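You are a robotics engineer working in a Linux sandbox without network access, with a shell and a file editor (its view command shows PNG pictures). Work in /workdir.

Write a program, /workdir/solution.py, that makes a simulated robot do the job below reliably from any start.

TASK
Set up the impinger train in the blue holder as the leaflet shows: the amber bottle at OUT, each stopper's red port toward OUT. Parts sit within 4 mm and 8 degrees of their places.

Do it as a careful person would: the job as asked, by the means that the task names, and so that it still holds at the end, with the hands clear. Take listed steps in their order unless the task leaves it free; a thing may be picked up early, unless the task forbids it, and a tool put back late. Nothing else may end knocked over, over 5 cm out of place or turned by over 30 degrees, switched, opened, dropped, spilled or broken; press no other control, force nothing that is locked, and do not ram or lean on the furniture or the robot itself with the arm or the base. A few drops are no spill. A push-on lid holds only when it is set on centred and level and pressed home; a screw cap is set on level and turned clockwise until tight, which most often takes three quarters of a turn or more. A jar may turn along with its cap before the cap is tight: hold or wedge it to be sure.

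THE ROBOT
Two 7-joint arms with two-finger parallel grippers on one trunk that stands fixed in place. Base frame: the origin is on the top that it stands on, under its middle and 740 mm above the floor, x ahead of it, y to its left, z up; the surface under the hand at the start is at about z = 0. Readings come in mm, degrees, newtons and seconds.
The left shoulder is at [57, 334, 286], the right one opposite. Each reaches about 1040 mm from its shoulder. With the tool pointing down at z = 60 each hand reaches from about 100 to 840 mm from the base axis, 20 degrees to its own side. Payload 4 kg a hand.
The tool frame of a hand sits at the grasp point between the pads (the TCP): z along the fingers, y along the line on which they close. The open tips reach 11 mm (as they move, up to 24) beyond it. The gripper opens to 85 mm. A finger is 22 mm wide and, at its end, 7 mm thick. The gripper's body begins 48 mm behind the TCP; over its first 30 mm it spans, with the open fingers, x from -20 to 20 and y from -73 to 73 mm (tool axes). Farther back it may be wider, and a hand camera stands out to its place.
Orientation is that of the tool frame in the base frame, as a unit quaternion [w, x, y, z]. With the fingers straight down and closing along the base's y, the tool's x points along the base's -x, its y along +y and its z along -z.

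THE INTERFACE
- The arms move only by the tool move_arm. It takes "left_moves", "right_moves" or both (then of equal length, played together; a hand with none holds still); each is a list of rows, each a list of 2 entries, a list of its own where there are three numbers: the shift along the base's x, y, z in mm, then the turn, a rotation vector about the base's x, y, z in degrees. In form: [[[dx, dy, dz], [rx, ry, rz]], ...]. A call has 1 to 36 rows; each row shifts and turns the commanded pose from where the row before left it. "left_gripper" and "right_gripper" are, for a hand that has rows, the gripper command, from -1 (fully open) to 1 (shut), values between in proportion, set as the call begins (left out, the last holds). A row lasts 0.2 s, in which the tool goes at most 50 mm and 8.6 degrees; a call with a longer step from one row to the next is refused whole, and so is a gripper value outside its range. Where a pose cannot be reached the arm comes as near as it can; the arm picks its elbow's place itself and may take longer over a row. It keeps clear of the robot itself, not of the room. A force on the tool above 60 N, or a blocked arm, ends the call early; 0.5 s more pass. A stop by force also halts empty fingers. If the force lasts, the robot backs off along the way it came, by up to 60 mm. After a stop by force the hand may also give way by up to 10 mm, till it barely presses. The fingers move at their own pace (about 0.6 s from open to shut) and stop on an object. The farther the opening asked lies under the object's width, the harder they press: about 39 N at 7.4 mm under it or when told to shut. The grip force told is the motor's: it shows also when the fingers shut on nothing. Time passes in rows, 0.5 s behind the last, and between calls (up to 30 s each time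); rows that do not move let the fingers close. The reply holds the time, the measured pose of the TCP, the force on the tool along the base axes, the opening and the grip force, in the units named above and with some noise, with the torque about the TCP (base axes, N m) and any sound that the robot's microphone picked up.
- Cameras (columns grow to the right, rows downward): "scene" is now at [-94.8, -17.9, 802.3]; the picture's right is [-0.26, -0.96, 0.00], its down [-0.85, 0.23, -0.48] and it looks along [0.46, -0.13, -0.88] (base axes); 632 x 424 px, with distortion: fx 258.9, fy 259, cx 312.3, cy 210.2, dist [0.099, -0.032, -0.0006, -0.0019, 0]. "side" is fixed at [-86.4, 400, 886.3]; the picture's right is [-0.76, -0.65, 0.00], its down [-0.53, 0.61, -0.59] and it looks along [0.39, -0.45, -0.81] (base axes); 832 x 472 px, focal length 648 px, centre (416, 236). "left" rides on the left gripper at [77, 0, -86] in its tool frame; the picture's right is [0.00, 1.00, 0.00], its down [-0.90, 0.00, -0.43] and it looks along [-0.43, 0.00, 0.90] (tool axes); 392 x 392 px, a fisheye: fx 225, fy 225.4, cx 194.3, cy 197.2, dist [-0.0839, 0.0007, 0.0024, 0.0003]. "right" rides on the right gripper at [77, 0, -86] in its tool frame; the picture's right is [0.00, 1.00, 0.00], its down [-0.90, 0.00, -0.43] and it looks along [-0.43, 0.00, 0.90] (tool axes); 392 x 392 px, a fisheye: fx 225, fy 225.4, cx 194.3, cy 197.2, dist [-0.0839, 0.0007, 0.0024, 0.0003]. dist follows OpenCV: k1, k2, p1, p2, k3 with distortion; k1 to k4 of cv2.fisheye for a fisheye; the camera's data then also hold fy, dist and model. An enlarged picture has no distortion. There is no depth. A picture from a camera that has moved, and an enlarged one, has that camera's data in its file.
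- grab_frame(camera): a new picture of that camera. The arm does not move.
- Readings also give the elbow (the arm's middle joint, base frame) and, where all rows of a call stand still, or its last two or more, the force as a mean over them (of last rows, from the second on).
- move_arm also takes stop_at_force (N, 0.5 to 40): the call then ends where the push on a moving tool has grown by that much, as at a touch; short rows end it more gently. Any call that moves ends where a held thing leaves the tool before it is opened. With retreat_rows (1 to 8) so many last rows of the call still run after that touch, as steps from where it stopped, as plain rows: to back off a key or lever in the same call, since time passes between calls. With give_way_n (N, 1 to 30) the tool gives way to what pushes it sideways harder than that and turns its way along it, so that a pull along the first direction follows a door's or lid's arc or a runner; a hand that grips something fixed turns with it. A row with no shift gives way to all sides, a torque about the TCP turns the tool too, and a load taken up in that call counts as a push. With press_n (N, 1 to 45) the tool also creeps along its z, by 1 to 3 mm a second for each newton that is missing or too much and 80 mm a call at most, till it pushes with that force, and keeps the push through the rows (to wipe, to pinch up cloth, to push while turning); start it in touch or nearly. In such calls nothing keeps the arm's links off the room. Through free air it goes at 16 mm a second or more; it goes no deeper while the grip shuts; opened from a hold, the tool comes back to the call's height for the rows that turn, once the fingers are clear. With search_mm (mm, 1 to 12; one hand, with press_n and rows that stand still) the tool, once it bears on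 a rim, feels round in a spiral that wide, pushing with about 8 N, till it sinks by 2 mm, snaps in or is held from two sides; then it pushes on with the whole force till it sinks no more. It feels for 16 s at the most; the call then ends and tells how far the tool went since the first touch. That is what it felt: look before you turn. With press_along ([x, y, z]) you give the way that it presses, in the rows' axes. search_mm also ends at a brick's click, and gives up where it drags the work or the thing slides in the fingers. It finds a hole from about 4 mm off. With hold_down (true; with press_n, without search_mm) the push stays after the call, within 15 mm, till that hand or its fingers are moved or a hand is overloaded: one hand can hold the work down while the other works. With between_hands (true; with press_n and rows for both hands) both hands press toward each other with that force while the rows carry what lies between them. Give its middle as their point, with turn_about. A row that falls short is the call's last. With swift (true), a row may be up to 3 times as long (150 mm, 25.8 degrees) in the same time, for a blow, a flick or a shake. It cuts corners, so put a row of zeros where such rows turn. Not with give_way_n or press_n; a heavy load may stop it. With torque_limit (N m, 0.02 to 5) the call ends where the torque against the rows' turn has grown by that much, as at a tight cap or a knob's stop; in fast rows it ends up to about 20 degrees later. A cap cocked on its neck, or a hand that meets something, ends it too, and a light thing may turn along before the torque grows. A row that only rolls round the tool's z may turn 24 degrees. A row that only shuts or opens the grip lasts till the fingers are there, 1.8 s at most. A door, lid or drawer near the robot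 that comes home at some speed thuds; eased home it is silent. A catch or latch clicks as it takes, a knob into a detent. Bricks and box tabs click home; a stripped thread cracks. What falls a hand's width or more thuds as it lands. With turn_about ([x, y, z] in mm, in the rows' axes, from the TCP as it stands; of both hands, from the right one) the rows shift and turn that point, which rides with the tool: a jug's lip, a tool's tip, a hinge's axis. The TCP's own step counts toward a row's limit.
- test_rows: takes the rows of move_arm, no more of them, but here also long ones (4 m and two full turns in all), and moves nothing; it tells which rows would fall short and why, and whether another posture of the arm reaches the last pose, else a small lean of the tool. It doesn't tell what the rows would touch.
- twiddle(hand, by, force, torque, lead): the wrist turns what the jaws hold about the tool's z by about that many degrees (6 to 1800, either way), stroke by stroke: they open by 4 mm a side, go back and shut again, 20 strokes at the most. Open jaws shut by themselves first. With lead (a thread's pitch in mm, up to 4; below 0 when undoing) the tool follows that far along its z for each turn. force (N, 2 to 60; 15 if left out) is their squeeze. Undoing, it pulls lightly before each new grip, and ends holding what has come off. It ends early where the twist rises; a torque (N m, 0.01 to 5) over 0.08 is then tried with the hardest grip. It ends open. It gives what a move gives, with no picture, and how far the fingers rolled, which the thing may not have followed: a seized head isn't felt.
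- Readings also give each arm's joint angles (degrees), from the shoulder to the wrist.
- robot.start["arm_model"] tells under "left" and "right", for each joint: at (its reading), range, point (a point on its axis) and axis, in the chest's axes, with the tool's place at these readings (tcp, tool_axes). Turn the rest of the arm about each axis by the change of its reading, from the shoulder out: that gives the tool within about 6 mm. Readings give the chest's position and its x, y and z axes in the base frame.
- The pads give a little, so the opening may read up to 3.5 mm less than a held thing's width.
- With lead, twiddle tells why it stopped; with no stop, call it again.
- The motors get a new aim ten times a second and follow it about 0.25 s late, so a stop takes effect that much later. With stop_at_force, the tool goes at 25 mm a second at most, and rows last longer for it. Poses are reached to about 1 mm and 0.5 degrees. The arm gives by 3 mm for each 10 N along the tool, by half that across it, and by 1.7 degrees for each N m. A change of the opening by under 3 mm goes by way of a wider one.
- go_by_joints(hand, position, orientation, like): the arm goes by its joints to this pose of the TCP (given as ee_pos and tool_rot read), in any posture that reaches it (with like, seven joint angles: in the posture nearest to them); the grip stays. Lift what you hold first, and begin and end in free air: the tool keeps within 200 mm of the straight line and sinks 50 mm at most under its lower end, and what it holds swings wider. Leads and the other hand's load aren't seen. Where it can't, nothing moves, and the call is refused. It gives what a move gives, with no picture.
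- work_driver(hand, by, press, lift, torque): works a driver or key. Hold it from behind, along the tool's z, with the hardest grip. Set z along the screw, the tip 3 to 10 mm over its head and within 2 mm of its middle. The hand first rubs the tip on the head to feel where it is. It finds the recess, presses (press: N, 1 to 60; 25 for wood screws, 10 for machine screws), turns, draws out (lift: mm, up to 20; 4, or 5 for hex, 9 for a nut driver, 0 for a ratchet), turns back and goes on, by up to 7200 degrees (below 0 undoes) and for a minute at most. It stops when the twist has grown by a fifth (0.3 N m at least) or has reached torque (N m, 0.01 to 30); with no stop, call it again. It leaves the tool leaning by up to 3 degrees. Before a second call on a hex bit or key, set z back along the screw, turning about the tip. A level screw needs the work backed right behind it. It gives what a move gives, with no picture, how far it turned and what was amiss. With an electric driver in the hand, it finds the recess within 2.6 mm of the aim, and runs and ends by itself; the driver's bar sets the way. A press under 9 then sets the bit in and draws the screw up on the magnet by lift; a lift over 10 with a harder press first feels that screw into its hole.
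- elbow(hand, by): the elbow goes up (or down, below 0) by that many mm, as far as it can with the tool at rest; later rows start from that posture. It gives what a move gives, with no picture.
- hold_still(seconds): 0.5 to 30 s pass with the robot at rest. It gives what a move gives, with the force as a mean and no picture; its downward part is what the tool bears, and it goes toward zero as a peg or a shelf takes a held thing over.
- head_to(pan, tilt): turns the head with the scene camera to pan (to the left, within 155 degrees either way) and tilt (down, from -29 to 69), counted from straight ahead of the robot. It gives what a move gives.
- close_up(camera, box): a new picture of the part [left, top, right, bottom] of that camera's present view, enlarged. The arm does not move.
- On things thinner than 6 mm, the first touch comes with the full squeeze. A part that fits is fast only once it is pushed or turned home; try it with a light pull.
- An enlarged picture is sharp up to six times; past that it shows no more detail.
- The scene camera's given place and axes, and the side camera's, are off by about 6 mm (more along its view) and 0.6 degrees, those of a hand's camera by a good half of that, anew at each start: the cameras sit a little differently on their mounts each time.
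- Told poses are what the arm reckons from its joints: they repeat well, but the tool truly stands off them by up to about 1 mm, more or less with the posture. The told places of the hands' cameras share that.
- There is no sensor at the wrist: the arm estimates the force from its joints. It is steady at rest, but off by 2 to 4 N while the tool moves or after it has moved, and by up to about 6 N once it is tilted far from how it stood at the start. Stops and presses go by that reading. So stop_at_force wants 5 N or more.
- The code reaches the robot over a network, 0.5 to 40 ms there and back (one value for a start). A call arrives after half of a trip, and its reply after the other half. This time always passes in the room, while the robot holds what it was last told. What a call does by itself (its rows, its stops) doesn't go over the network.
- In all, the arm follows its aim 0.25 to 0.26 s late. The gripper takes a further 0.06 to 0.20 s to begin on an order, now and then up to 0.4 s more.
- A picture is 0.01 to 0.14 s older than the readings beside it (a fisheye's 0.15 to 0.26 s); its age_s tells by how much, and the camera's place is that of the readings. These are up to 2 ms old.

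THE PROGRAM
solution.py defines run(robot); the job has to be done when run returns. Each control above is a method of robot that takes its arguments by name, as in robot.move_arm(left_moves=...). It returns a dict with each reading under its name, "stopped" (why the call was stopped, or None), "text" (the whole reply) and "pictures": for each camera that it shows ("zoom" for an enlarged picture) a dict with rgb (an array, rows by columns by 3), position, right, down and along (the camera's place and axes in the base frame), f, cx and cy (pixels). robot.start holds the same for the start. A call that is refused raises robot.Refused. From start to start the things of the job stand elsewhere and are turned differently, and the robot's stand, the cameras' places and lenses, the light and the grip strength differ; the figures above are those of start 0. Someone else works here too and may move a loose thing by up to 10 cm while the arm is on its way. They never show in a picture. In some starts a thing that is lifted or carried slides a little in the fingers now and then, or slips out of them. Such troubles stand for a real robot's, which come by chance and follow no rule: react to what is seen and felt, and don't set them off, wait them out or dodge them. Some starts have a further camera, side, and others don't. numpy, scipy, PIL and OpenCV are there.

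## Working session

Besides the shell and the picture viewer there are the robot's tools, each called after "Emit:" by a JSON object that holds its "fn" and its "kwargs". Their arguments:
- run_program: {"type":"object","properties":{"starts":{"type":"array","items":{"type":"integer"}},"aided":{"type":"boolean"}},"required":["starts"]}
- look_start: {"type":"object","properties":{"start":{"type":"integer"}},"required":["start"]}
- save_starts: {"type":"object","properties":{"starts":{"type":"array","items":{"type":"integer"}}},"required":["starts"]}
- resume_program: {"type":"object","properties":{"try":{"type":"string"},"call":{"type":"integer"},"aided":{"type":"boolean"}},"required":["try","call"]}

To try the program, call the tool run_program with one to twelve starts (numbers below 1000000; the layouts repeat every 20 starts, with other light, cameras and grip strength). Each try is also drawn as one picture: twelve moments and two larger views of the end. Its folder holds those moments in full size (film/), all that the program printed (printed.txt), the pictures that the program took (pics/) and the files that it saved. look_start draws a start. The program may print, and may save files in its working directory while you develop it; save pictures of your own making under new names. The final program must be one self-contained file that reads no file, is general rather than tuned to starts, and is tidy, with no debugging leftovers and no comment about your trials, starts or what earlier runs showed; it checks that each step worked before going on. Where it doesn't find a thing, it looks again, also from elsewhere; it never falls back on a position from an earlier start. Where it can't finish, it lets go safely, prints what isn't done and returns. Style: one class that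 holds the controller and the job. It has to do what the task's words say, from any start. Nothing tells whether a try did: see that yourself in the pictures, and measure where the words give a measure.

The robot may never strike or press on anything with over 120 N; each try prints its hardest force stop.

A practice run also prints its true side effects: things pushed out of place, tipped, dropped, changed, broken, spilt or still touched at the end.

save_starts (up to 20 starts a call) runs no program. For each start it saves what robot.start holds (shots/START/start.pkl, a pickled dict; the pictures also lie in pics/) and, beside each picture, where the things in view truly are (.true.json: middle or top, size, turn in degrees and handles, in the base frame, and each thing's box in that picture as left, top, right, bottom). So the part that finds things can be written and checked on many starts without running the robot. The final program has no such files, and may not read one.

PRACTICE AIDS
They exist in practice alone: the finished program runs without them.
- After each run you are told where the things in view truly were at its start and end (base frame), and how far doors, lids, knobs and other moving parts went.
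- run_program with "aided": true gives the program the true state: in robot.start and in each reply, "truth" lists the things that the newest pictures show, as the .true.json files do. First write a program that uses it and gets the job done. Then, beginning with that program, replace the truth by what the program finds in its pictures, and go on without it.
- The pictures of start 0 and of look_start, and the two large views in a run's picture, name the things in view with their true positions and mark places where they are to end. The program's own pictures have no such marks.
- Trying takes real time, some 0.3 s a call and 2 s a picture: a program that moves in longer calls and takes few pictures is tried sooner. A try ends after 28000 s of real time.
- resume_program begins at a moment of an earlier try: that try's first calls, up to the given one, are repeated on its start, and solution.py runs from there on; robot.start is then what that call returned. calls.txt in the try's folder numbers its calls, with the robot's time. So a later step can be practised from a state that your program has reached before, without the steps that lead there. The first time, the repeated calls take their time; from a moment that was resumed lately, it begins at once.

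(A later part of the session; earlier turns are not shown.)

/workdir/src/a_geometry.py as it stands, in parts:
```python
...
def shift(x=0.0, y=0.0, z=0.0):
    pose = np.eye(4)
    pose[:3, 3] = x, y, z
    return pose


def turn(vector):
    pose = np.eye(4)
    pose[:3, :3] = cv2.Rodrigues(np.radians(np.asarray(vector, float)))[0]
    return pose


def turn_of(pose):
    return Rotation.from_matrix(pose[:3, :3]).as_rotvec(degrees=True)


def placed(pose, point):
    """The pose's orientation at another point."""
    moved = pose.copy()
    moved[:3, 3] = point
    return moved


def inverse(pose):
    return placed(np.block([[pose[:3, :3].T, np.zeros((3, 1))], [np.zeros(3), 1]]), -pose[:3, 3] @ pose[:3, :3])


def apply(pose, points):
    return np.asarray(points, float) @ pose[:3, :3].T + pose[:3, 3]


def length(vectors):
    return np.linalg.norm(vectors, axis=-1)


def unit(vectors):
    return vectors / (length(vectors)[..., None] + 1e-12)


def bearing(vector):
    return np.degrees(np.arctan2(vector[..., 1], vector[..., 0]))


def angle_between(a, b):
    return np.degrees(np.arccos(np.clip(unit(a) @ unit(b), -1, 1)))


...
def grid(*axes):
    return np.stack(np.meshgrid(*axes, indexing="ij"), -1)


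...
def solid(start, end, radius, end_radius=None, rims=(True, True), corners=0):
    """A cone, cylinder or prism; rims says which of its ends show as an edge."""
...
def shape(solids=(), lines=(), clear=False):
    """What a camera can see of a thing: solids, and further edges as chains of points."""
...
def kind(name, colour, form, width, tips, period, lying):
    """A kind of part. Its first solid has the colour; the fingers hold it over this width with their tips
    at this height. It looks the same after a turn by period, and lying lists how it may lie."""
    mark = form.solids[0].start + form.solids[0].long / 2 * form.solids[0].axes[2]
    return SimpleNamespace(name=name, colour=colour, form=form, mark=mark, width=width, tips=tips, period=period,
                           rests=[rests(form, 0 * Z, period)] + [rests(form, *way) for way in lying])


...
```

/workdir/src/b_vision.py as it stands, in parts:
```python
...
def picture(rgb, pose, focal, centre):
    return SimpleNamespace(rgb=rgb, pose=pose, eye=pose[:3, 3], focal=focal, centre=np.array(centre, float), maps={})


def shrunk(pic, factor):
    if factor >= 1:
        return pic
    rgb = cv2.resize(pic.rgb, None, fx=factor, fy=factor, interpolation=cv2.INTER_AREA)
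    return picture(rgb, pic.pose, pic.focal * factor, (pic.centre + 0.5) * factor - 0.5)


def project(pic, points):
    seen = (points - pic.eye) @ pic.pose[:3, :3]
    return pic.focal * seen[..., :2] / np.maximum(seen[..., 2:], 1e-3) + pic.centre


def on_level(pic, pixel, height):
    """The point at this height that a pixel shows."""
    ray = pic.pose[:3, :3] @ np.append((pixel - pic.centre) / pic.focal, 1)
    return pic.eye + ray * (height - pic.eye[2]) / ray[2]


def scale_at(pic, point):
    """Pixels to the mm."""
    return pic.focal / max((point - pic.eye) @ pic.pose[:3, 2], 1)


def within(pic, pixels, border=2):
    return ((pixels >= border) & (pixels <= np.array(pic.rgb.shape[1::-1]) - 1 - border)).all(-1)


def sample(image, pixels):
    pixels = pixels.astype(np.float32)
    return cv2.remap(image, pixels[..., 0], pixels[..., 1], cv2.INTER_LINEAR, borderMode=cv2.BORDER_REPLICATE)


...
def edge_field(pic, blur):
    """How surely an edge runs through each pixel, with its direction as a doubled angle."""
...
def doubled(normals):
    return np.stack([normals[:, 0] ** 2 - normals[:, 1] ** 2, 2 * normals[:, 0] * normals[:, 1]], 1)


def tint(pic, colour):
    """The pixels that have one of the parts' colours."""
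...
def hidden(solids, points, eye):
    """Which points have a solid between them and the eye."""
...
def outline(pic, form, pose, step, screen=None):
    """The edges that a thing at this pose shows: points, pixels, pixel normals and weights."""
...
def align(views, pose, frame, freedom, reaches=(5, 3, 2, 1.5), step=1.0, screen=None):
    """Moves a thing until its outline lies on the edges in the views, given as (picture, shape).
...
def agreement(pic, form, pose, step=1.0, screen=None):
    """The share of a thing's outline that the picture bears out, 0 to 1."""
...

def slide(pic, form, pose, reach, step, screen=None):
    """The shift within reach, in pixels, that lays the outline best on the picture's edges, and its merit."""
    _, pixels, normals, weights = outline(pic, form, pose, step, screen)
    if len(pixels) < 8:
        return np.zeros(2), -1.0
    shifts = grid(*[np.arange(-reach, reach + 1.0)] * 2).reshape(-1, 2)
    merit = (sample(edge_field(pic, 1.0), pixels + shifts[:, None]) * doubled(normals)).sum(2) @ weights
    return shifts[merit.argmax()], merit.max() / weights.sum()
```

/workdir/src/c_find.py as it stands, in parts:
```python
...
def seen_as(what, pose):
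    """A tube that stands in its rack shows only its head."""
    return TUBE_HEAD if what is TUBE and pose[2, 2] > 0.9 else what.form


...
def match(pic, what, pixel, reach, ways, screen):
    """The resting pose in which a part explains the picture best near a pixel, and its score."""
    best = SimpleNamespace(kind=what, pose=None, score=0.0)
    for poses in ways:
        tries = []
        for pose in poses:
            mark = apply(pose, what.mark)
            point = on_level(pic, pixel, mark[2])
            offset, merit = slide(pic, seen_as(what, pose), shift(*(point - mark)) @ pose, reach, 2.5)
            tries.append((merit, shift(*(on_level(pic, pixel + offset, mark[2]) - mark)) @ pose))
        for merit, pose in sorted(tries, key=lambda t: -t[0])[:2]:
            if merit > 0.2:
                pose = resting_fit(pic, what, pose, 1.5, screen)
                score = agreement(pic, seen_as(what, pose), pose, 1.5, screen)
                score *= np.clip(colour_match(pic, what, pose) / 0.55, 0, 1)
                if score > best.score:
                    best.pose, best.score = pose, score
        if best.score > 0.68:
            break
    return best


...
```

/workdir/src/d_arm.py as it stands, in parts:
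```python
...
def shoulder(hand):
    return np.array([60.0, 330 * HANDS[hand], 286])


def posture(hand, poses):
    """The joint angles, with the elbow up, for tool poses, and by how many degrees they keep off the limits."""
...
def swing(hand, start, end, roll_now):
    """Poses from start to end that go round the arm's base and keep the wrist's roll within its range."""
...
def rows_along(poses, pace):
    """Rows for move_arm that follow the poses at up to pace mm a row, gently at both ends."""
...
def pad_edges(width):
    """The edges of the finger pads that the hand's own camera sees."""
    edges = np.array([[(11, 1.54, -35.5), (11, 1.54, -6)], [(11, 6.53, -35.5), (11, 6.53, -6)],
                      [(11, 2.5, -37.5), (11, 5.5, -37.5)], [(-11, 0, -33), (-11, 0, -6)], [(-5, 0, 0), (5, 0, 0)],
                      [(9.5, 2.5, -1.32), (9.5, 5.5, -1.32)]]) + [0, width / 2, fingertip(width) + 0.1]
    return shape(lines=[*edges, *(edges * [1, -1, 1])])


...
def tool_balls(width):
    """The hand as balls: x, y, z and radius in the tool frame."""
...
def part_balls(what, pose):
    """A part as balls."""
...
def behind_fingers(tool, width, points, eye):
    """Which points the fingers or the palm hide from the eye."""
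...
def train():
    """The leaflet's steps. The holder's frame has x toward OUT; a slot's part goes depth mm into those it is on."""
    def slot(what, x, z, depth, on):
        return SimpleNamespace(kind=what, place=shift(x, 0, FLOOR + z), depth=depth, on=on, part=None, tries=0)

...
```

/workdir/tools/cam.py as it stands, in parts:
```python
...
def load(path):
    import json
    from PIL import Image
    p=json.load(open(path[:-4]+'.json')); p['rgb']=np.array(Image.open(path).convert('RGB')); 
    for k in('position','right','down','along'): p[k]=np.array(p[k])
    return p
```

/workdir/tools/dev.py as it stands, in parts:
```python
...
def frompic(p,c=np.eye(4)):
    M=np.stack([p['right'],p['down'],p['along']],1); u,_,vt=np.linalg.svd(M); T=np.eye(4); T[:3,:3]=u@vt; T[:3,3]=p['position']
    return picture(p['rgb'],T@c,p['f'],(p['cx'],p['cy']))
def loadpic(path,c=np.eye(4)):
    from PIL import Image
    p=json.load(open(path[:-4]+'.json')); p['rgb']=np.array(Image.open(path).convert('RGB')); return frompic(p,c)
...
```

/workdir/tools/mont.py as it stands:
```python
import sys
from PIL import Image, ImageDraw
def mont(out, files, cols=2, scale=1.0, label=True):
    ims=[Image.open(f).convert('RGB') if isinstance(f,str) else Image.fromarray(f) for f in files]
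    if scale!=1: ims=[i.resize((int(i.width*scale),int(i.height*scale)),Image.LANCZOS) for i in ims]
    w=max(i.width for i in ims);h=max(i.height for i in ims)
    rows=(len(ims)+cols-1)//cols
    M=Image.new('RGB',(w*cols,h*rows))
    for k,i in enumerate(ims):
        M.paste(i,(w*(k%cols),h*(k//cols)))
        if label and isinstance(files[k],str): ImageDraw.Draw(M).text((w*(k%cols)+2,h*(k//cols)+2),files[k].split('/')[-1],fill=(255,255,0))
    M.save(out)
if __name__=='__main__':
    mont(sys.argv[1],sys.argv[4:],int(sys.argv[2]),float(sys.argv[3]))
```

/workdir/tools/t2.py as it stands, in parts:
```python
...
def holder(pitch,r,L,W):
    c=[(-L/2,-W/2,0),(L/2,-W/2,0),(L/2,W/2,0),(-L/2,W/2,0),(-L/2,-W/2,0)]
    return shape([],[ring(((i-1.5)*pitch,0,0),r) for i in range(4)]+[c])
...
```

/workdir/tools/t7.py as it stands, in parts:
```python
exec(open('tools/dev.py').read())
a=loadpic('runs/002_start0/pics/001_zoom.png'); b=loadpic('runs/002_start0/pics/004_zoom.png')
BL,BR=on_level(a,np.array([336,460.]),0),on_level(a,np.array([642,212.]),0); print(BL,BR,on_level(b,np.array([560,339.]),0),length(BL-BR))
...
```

```bash
cd /workdir; python - <<'EOF'
s=open('src/b_vision.py').read()
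i=s.index('def slide(')
s=s[:i]+'''def best_shift(views, pose, shifts, step, screen=None, blur=1.0):
    """The pose, moved by that one of the shifts which lays its outline best on the edges, with its merit."""
    merit, total = np.zeros(len(shifts)), 1e-6
    for pic, form in views:
        points, _, normals, weights = outline(pic, form, pose, step, screen)
        if len(points) >= 8:
            field = sample(edge_field(pic, blur), project(pic, points + shifts[:, None]))
            merit += field.reshape(len(shifts), -1) @ (doubled(normals) * weights[:, None]).ravel()
            total += weights.sum()
    return merit.max() / total, shift(*shifts[merit.argmax()]) @ pose


def shifts_within(reach, step):
    """A grid of shifts within a reach along x, y and z."""
    counts = np.ceil(np.divide(reach, step)).astype(int)
    return grid(*[np.arange(-n, n + 1) for n in counts]).reshape(-1, 3) * np.asarray(step, float)
'''
open('src/b_vision.py','w').write(s)
s=open('src/c_find.py').read()
s=s.replace('''            offset, merit = slide(pic, seen_as(what, pose), shift(*(point - mark)) @ pose, reach, 2.5)
            tries.append((merit, shift(*(on_level(pic, pixel + offset, mark[2]) - mark)) @ pose))
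''','''            shifts = shifts_within((reach, reach, 0), 1.3) / scale_at(pic, point)
            tries.append(best_shift([(pic, seen_as(what, pose))], shift(*(point - mark)) @ pose, shifts, 2.5))
''')
open('src/c_find.py','w').write(s)
EOF
cat > src/e_job.py <<'EOF'


# ---------------------------------------------------------------- the job

STILL = [[0, 0, 0], [0, 0, 0]]
CELL = 4
GROUND = grid(np.arange(-60, 900, CELL), np.arange(-1200, 1200, CELL), [0.0])[:, :, 0]


class ImpingerJob:
    """Drives the robot through the leaflet's steps. A step that goes wrong raises RuntimeError and is tried again."""

    def __init__(self, robot):
        self.robot = robot
        self.now = robot.start
        self.lenses = {}
        self.mounts = {hand: CAMERA for hand in HANDS}
        self.slots = train()
        self.holder = None
        self.boxes = []
        self.leaflet = np.zeros(GROUND.shape[:2], np.float32)
        self.bare = np.zeros(GROUND.shape[:2], np.float32)
        self.loose = []
        self.surveys = 0
        self.hand = None
        self.held = None

    # ------------------------------------------------------------ the controller

    def call(self, control, **arguments):
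        reply = getattr(self.robot, control)(**arguments)
        if "left_ee_pos" in reply:
            self.now = reply
        return reply

    def reading(self, name):
        return self.now[f"{self.hand}_{name}"]

    def tool(self):
        pose = shift(*self.reading("ee_pos"))
        pose[:3, :3] = Rotation.from_quat(np.roll(self.reading("tool_rot"), -1)).as_matrix()
        return pose

    def play(self, rows, width=None, **options):
        """Runs rows on the working hand; returns why they were stopped, if they were."""
        if width is not None:
            options[f"{self.hand}_gripper"] = float(np.clip(1 - 2 * width / 85, -1, 1))
        stopped = None
        while rows and not stopped:
            stopped = self.call("move_arm", **{f"{self.hand}_moves": rows[:36]}, **options)["stopped"]
            rows = rows[36:]
        if self.held and self.reading("width") < self.held.width - 4:
            raise RuntimeError(f"the {self.held.kind.name} left the fingers")
        return stopped

    def straight(self, pose, pace=20, **options):
        return self.play(rows_along([self.tool(), pose], pace) + [STILL], **options)

    def off_by(self, pose):
        """How far the tool is from a pose, a degree counting as 2 mm."""
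        tool = self.tool()
        return max(length((pose - tool)[:3, 3]), 2 * length(turn_of(pose @ inverse(tool))))

    def settle(self, pose, tolerance=0.35):
        for _ in range(4):
            if self.off_by(pose) > tolerance and self.straight(pose, 8):
                raise RuntimeError("the hand touched something")

    def by_joints(self, pose):
        side = HANDS[self.hand]
        like = posture(self.hand, pose)[0] * [-side, 1, 1, 1, side, 1, -side]
        self.call("go_by_joints", hand=self.hand, position=pose[:3, 3].tolist(), like=like.tolist(),
                  orientation=np.roll(Rotation.from_matrix(pose[:3, :3]).as_quat(), 1).tolist())

    def aloft(self, pose):
        """A pose high above the table from which the arm gets to this one."""
        way = bearing(pose[:3, 3] - shoulder(self.hand))
        roll = np.clip(posture(self.hand, pose)[0][6], -150, 150)
        return shift(*shoulder(self.hand)[:2]) @ turn(way * Z) @ shift(420, 0, 400) @ turn(roll * Z) @ OUTWARD

    def travel(self, pose, width=None):
        """Goes up, round and down to a pose, clear of all that is known."""
        for again in (False, True):
            if again or abs(self.reading("joint angles")[2]) > 75:
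                self.straight(shift(z=max(0, 340 - self.tool()[2, 3])) @ self.tool(), 40)
                self.by_joints(self.aloft(pose))
            start = self.tool()
            arc = self.lifted(swing(self.hand, start, pose, -HANDS[self.hand] * self.reading("joint angles")[6]))
            rows = rows_along([start, arc[0]], 35) if arc[0][2, 3] > start[2, 3] + 1 else []
            rows += rows_along(arc, 42)
            rows += rows_along([arc[-1], pose], 24) if arc[-1][2, 3] > pose[2, 3] + 1 else []
            stopped = self.play(rows + [STILL], width)
            if stopped:
                raise RuntimeError(f"the arm was stopped: {stopped}")
            if self.off_by(pose) < 6:
                return
        raise RuntimeError("the arm fell short")

    def lifted(self, arc):
        """The arc, raised until the hand and what it holds pass over everything."""
        balls = tool_balls(round(self.reading("width")))
        if self.held:
            balls = np.vstack([balls, part_balls(self.held.kind, self.held.pose)])
        near = length((arc[0] - arc[-1])[:2, 3]) < 110 and length(turn_of(arc[0] @ inverse(arc[-1]))) < 35
        gaps = self.obstacles(fixed=False)
        wanted = min(20, gaps(arc[[0, -1]], balls).min() - 1) if near else 20
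        hanging = -(arc[:, 2, :3] @ balls[:, :3].T - balls[:, 3]).min()
        ends = arc[[0, -1], 2, 3]
        for height in np.arange(ends.min() if near else 135 + hanging, 480, 15):
            arc[:, 2, 3] = np.linspace(*np.maximum(ends, height), len(arc))
            if gaps(arc, balls).min() >= wanted:
                break
        return arc

    def parking(self):
        side = HANDS[self.hand]
        return shift(300, 620 * side, 420) @ turn(-40 * side * Z) @ OUTWARD

    def use(self, hand):
        """Makes this the working hand; the other one waits out of the way."""
        if self.hand not in (None, hand):
            self.travel(self.parking())
        self.hand = hand

    # ------------------------------------------------------------ cameras

    def look(self, point, radius, camera=None):
        """An enlarged picture of what lies within a radius of a point."""
        camera = camera or self.hand
        lens = self.lenses[camera]
        pose = self.tool() @ self.mounts[camera] if camera in HANDS else camera_pose(lens)
        rim = apply(inverse(pose), point) + radius * np.array([X, Y, -X, -Y])
        angles = np.arctan2(length(rim[:, :2]), rim[:, 2])
        spans = angles * (1 + lens["dist"][0] * angles ** 2) if camera in HANDS else np.tan(np.minimum(angles, 1.3))
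        pixels = lens["f"] * spans[:, None] * unit(rim[:, :2]) + [lens["cx"], lens["cy"]]
        size = np.array(lens["rgb"].shape[1::-1])
        half = np.clip(np.ptp(pixels, axis=0).max() / 2, 20, size.min() / 2)
        middle = np.clip(pixels.mean(0), half, size - half)
        shot = self.call("close_up", camera=camera, box=[*(middle - half).tolist(), *(middle + half).tolist()])
        shot = next(iter(shot["pictures"].values()))
        pose = camera_pose(shot) @ (inverse(CAMERA) @ self.mounts[camera] if camera in HANDS else np.eye(4))
        return picture(shot["rgb"], pose, shot["f"], (shot["cx"], shot["cy"]))

    def frame(self, camera):
        self.lenses[camera] = self.call("grab_frame", camera=camera)["pictures"][camera]

    def calibrate(self):
        """Finds how the hand's camera sits on its mount from the finger pads that it sees."""
        self.frame(self.hand)
        for twist in (0, 60, -60):
            if twist:
                self.travel(self.parking() @ turn(twist * Z))
            views = []
            for width, points, radius in ((85, [(0, -45, -8), (0, 45, -8)], 28), (40, [(0, 0, 5)], 42)):
                self.play([STILL] * 4, width)
                for point in points:
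                    pic = self.look(apply(self.tool(), point), radius)
                    views.append((picture(pic.rgb, CAMERA, pic.focal, pic.centre), pad_edges(self.reading("width"))))
            shifts = shifts_within((7, 7, 14), (0.5, 0.5, 1.5)) @ CAMERA[:3, :3].T
            pose = best_shift(views, np.eye(4), shifts, 2.0, blur=2.5)[1]
            pose = align(views, pose, CAMERA, (3, 3, 4, 0.3, 0.3, 0.3), (6, 4, 3, 2, 2), 1.0)
            if min(agreement(pic, form, pose) for pic, form in views) > 0.4:
                self.mounts[self.hand] = inverse(pose) @ CAMERA
                return
        raise RuntimeError(f"the {self.hand} camera does not show its fingers")

    def screen(self, *shown):
        """Tells which points the hand or a part, other than those shown, hides from an eye."""
        tool, width = self.tool(), self.reading("width")
        others = [(slot.kind, slot.part.pose) for slot in self.slots if slot.part and all(slot.part is not s for s in shown)]
        if self.held and all(self.held is not s for s in shown):
            others.append((self.held.kind, tool @ self.held.pose))

        def hides(points, eye):
            covered = behind_fingers(tool, width, points, eye)
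            for what, pose in others:
                if len(points) and length((points - pose[:3, 3])[:, :2]).min() < 110:
                    covered |= hidden(what.form.solids, apply(inverse(pose), points), apply(inverse(pose), eye))
            return covered
        return hides

    def viewpoint(self, hand, point, tips, like=None):
        """The cheapest pose, with its cost, from which the hand sees a point from above, its tips at this height."""
        outward = bearing(point - shoulder(hand))
        like = outward if like is None else bearing(like[:3, 0])
        poses, costs = [], []
        for way, back, rise, lean in grid(range(-180, 180, 20), (50, 90, 15, 140), (0, 45, 100), (0, 18)).reshape(-1, 4):
            pose = turn(lean * apply(turn(outward * Z), Y)) @ turn((like + way) * Z) @ OUTWARD
            poses.append(placed(pose, (point - back * pose[:3, 0]) * [1, 1, 0] + (tips + 22 + rise) * Z))
            costs.append(abs(way) / 5 + abs(back - 50) / 4 + rise / 3 + lean)
        poses = np.array(poses)
        slack = posture(hand, poses)[1]
        costs = np.array(costs) + np.where(slack > 0, 2 * np.maximum(0, 10 - slack), np.inf)
        gaps, screens = self.obstacles(), self.solids(True)
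        balls = tool_balls(round(self.now[f"{hand}_width"]))
        if self.held:
            balls = np.vstack([balls, part_balls(self.held.kind, self.held.pose)])
        best = np.inf, None
        for i in np.argsort(costs):
            if costs[i] >= best[0]:
                break
            eye = apply(poses[i], CAMERA[:3, 3])
            if angle_between(point - eye, poses[i, :3, :3] @ CAMERA[:3, 2]) < 42 and gaps(poses[i:i + 1], balls)[0] > 8:
                around = point + 12 * np.array([X, Y, -X, -Y])
                cost = costs[i] + 15 * hidden([s for s in screens if length((s.start - point)[:2]) > 35], around, eye).sum()
                best = min(best, (cost, poses[i]), key=lambda option: option[0])
        return best

    def look_down(self, point, radius, tips, like=None, hands=None, width=None):
        """Takes the hand that is best placed over a point, and a picture from there."""
        options = []
        for hand in hands or HANDS:
            cost, pose = self.viewpoint(hand, point, tips, like)
            options.append((cost + length((point - shoulder(hand))[:2]) / 10 + 8 * (hand != self.hand), hand, pose))
        _, hand, pose = min(options, key=lambda option: option[0])
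        if pose is None:
            return None
        self.use(hand)
        self.travel(pose, width)
        return self.look(point, radius)

    # ------------------------------------------------------------ what stands where

    def solids(self, fixed, skip=()):
        """The parts, and with fixed the robot's own columns, as solids in the base frame."""
        parts = [part for part in self.loose + [slot.part for slot in self.slots] if part and all(part is not s for s in skip)]
        return ROBOT * fixed + [s for part in parts for s in placed_solids(part.kind, part.pose.tobytes())]

    def obstacles(self, skip=(), fixed=True):
        """A function that gives, for each tool pose, how far its balls stay from everything."""
        solids = self.solids(fixed, skip)
        starts, axes = np.array([[s.start, s.axes[2]] for s in solids]).reshape(-1, 2, 3).transpose(1, 0, 2)
        halves, radii = np.array([[s.long / 2, max(s.radii)] for s in solids]).reshape(-1, 2).T
        middles = starts + halves[:, None] * axes

        def outside(beyond):
            return length(np.maximum(beyond, 0)) + np.minimum(beyond.max(-1), 0)

        def gaps(poses, balls):
            points = np.einsum("pij,bj->pbi", poses[:, :3, :3], balls[:, :3]) + poses[:, None, :3, 3]
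            cells = ((points[..., :2] - GROUND[0, 0, :2]) / CELL).round().astype(int).clip(0, np.array(GROUND.shape[:2]) - 1)
            gap = np.minimum(points[..., 2] + 8, LEAFLET_CLEAR(self.leaflet, cells, points[..., 2]))
            for pose, half in self.boxes:
                gap = np.minimum(gap, outside(abs(apply(inverse(pose), points)) - half))
            flat = points.reshape(-1, 3)
            close = ((middles > flat.min(0) - 60 - (halves + radii)[:, None])
                     & (middles < flat.max(0) + 60 + (halves + radii)[:, None])).all(1)
            if close.any():
                along = flat @ axes[close].T - (middles * axes)[close].sum(1)
                apart = (flat ** 2).sum(1)[:, None] - 2 * flat @ middles[close].T + (middles[close] ** 2).sum(1)
                side, end = np.sqrt(np.maximum(apart - along ** 2, 0)) - radii[close], abs(along) - halves[close]
                away = np.hypot(np.maximum(side, 0), np.maximum(end, 0)) + np.minimum(np.maximum(side, end), 0)
                gap = np.minimum(gap, away.min(1).reshape(gap.shape))
            return (gap - balls[:, 3]).min(1)
        return gaps
EOF
```

```text
(no output)
```

```bash
cd /workdir; python - <<'EOF'
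s=open('src/e_job.py').read()
s=s.replace('''            cells = ((points[..., :2] - GROUND[0, 0, :2]) / CELL).round().astype(int).clip(0, np.array(GROUND.shape[:2]) - 1)
            gap = np.minimum(points[..., 2] + 8, LEAFLET_CLEAR(self.leaflet, cells, points[..., 2]))
''','''            gap = points[..., 2] + 8
''')
s=s.replace('''        self.leaflet = np.zeros(GROUND.shape[:2], np.float32)
''','')
s=s.replace('''CELL = 4
GROUND = grid(np.arange(-60, 900, CELL), np.arange(-1200, 1200, CELL), [0.0])[:, :, 0]
''','')
open('src/e_job.py','w').write(s)
s=open('src/b_vision.py').read()
s=s.replace('''def shrunk(''','''def camera_pose(data):
    left, _, right = np.linalg.svd(np.stack([data["right"], data["down"], data["along"]], 1))
    pose = shift(*data["position"])
    pose[:3, :3] = left @ right
    return pose


def shrunk(''')
open('src/b_vision.py','w').write(s)
EOF
cat > src/d_station.py <<'EOF'


@lru_cache(256)
def placed_solids(name, pose_bytes):
    pose = np.frombuffer(pose_bytes).reshape(4, 4)
    solids = next(what for what in KINDS if what.name == name).form.solids
    return [solid(apply(pose, s.start), apply(pose, s.start + s.long * s.axes[2]), max(s.radii)) for s in solids]


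# ---------------------------------------------------------------- the station, as the head sees it

CELL = 4
GROUND = grid(np.arange(-60, 900, CELL), np.arange(-1200, 1200, CELL), [0.0])[:, :, 0]


def holder_in(pic):
    """The holder's pose, x to the right as the camera sees it, or None."""
    _, labels, stats, _ = cv2.connectedComponentsWithStats(tint(pic, "blue").astype(np.uint8))
    for label in 1 + np.argsort(-stats[1:, cv2.CC_STAT_AREA])[:6]:
        pixels = np.argwhere(labels == label)[:, ::-1]
        points = np.array([on_level(pic, pixel, HOLDER_TOP)[:2] for pixel in pixels[::1 + len(pixels) // 2000]])
        middle, sides, way = cv2.minAreaRect(points.astype(np.float32))
        if 215 < max(sides) < 300 and 45 < min(sides) < 110:
            pose = shift(*middle) @ turn((way + 90 * (sides[1] > sides[0])) * Z)
            pose = pose if apply(inverse(pose), pic.eye)[1] < 0 else pose @ turn(180 * Z)
            views = [(shrunk(pic, 1 / scale_at(pic, pose[:3, 3])), HOLDER)]
            tries = [best_shift(views, pose @ turn(a * Z), shifts_within((24, 24, 0), 1.5), 4) for a in range(-3, 4)]
            pose = max(tries, key=lambda attempt: attempt[0])[1]
            pose = align([(pic, HOLDER)], pose, pose, (5, 5, 0, 0, 0, 3), step=3)
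            if agreement(pic, HOLDER, pose, 3) > 0.45:
                return pose
    return None


def shows_arrow(pic, holder):
    """Whether the holder's near side bears the IN -> OUT arrow, which reads from left to right."""
    face = apply(holder, grid(np.arange(-60, 60.0), [-30], np.arange(10, 32, 0.5))[:, 0])
    red = sample(pic.rgb[..., 0], project(pic, face)).astype(float)
    return np.median(red.max(1) / (np.median(red, 1) + 4)) > 1.4


def clutter(pics):
    """The cells of GROUND in which the pictures show edges, or nothing at all."""
    marked, seen = np.zeros((2, *GROUND.shape[:2]), bool)
    for pic in pics:
        pixels = project(pic, GROUND)
        shown = within(pic, pixels)
        edges = cv2.dilate(length(edge_field(pic, 1.0)), np.ones((3, 3)))
        marked |= shown & (sample(edges, pixels) > 0.3)
        seen |= shown
    return marked, ~seen


def leaflet_box(marked, holder):
    """The leaflet that leans behind the holder as a box, (pose, half sizes), or None."""
    def disc(size):
        return cv2.getStructuringElement(cv2.MORPH_ELLIPSE, (size // CELL, size // CELL))

    behind = apply(inverse(holder), GROUND)
    marked = marked & (abs(behind[..., 1]) > 110) & (GROUND[..., 0] > holder[0, 3])
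    sheets = cv2.morphologyEx(marked.astype(np.uint8), cv2.MORPH_CLOSE, disc(52))
    sheets = cv2.morphologyEx(sheets, cv2.MORPH_OPEN, np.ones((15, 45)))
    columns = np.flatnonzero(sheets.any(0))
    x, y = GROUND[sheets.argmax(0)[columns], columns, :2].T
    best = np.zeros(len(x), bool)
    for slope in np.arange(-0.3, 0.31, 0.02):
        for front in (x - slope * y)[abs(y - holder[1, 3]) < 150][::4]:
            on = (abs(x - slope * y - front) < 10) & (abs(y - holder[1, 3]) < 400)
            best = on if on.sum() > best.sum() else best
    if best.sum() * CELL < 200:
        return None
    line = np.polyfit(y[best], x[best], 1)
    middle = (y[best].min() + y[best].max()) / 2
    foot = shift(np.polyval(line, middle) + 4, middle) @ turn(-np.degrees(np.arctan(line[0])) * Z)
    return foot @ turn(-55 * Y) @ shift(150, 0, -120), np.array([150, max(np.ptp(y[best]) / 2, 215), 120])
EOF
cat > tools/t8.py <<'EOF'
exec(open('tools/dev.py').read())
ims=[]
for s in range(10):
    T=pickle.load(open(f'runs/006_start{s}/tags.pkl','rb')); P=[frompic(t[2]) for t in T if t[0]=='tile']
    Hs=[(holder_in(p),p) for p in P]; H,p=[h for h in Hs if h[0] is not None][0]
    face = apply(H, grid(np.arange(-60, 60.0), [-30], np.arange(10, 32, 0.5))[:, 0]); red = sample(p.rgb[..., 0], project(p, face)).astype(float)
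    m,u=clutter(P); b=leaflet_box(m,H)
    print(s,[h[0] is not None for h in Hs],H[:3,3],round(bearing(H[:3,0]),1),round(np.median(red.max(1) / (np.median(red, 1) + 4)),2),b and b[1])
    im=np.zeros((*m.shape,3),np.uint8)
    for p in P:
        px=project(p,GROUND); w=within(p,px); im[w]=sample(p.rgb,px)[w]
    im[m]=im[m]//2+np.array([100,0,0],np.uint8)
    if b:
        c=apply(b[0],np.array([[-1,-1,1],[-1,1,1],[1,1,1],[1,-1,1]])*b[1]); cv2.polylines(im,[((c[:,:2]-GROUND[0,0,:2])/CELL)[:,::-1].astype(np.int32)],True,(0,255,0))
    j=int((H[1,3]+1200)/4); ims.append(np.ascontiguousarray(im[::-1,::-1][:,max(0,600-j-190):600-j+190]))
mont('tmp/a.png',ims,4,1.25)
EOF
python tools/t8.py
```

```text
0 [False, True, False, False, True, False] [ 315.32 -125.63    0.  ] -90.2 3.93 [150 215 120]
1 [False, True, False, False, True, False] [ 331.44 -308.75    0.  ] -89.8 3.36 [150. 302. 120.]
2 [False, True, False, False, True, False] [320.18  95.21  -0.  ] -89.1 3.73 [150 215 120]
3 [False, True, False, False, True, False] [ 319.57 -409.72    0.  ] -89.7 3.45 [150 215 120]
4 [False, True, False, False, True, False] [317.32  81.83   0.  ] -90.4 3.79 [150 215 120]
5 [False, True, False, False, True, False] [ 313.35 -211.77   -0.  ] -90.2 3.66 [150. 298. 120.]
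6 [False, True, False, False, True, False] [ 312.41 -107.75    0.  ] -90.1 3.89 [150 215 120]
7 [False, True, False, False, True, False] [ 325.13 -103.17    0.  ] -89.9 3.47 [150 215 120]
8 [False, True, False, False, True, False] [267.93  43.44   0.  ] -90.1 3.77 [150. 232. 120.]
9 [False, True, False, False, True, False] [315.54  90.36  -0.  ] -89.5 4.15 [150 215 120]
```

View /workdir/tmp/a.png

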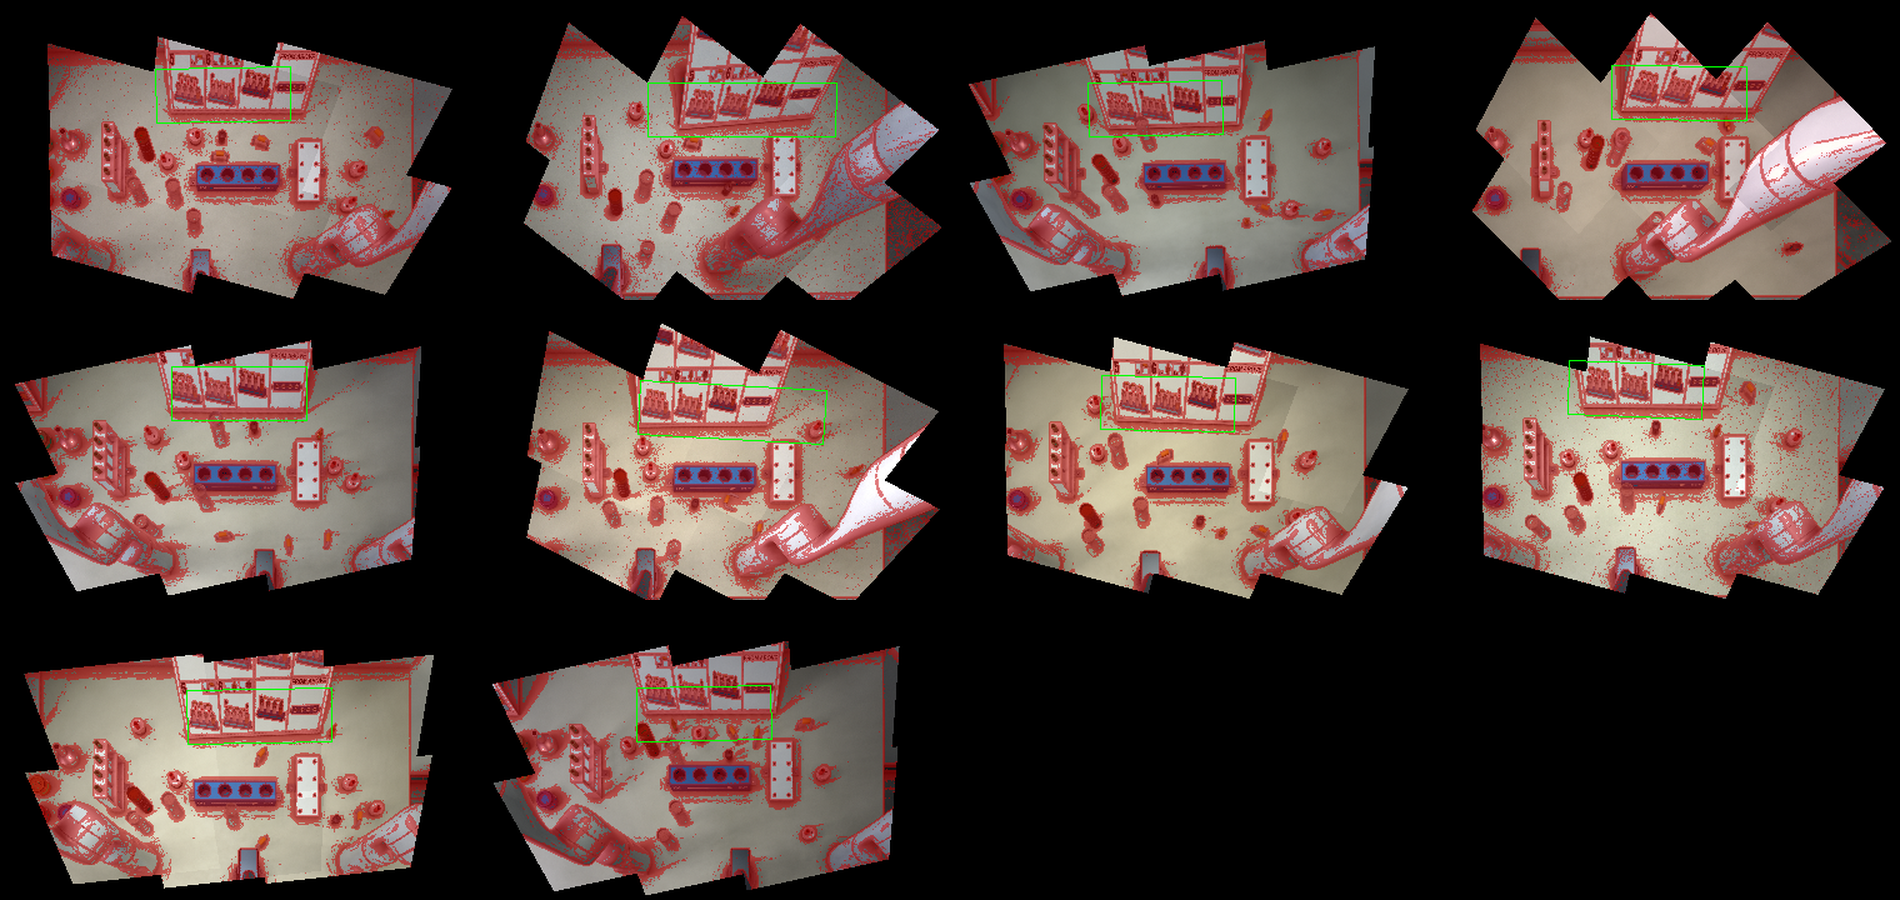

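```bash
cd /workdir; cat > tools/t9.py <<'EOF'
exec(open('tools/dev.py').read())
b=loadpic('runs/002_start0/pics/004_zoom.png'); a=loadpic('runs/002_start0/pics/001_zoom.png')
ims=[]
for p,y,sl in((b,-124,55),(a,-108,55)):
    F=shift(535,y)@turn(-sl*Y)
    G=apply(F,grid(np.arange(340,-20,-.6),np.arange(250,-250,-.6),[0.])[:,:,0]); im=sample(p.rgb,project(p,G)); im=(255*(im/255)**.7).astype(np.uint8)
    for k in range(-250,251,50): cv2.line(im,(int((250-k)/.6),0),(int((250-k)/.6),700),(0,255,255),1); cv2.putText(im,str(k),(int((250-k)/.6),10),0,.4,(255,0,0))
    for k in range(0,341,50): cv2.line(im,(0,int((340-k)/.6)),(900,int((340-k)/.6)),(0,255,255),1); cv2.putText(im,str(k),(0,int((340-k)/.6)),0,.4,(255,0,0))
    ims.append(im)
mont('tmp/a.png',ims,2)
EOF
python tools/t9.py
```

```text
(no output)
```

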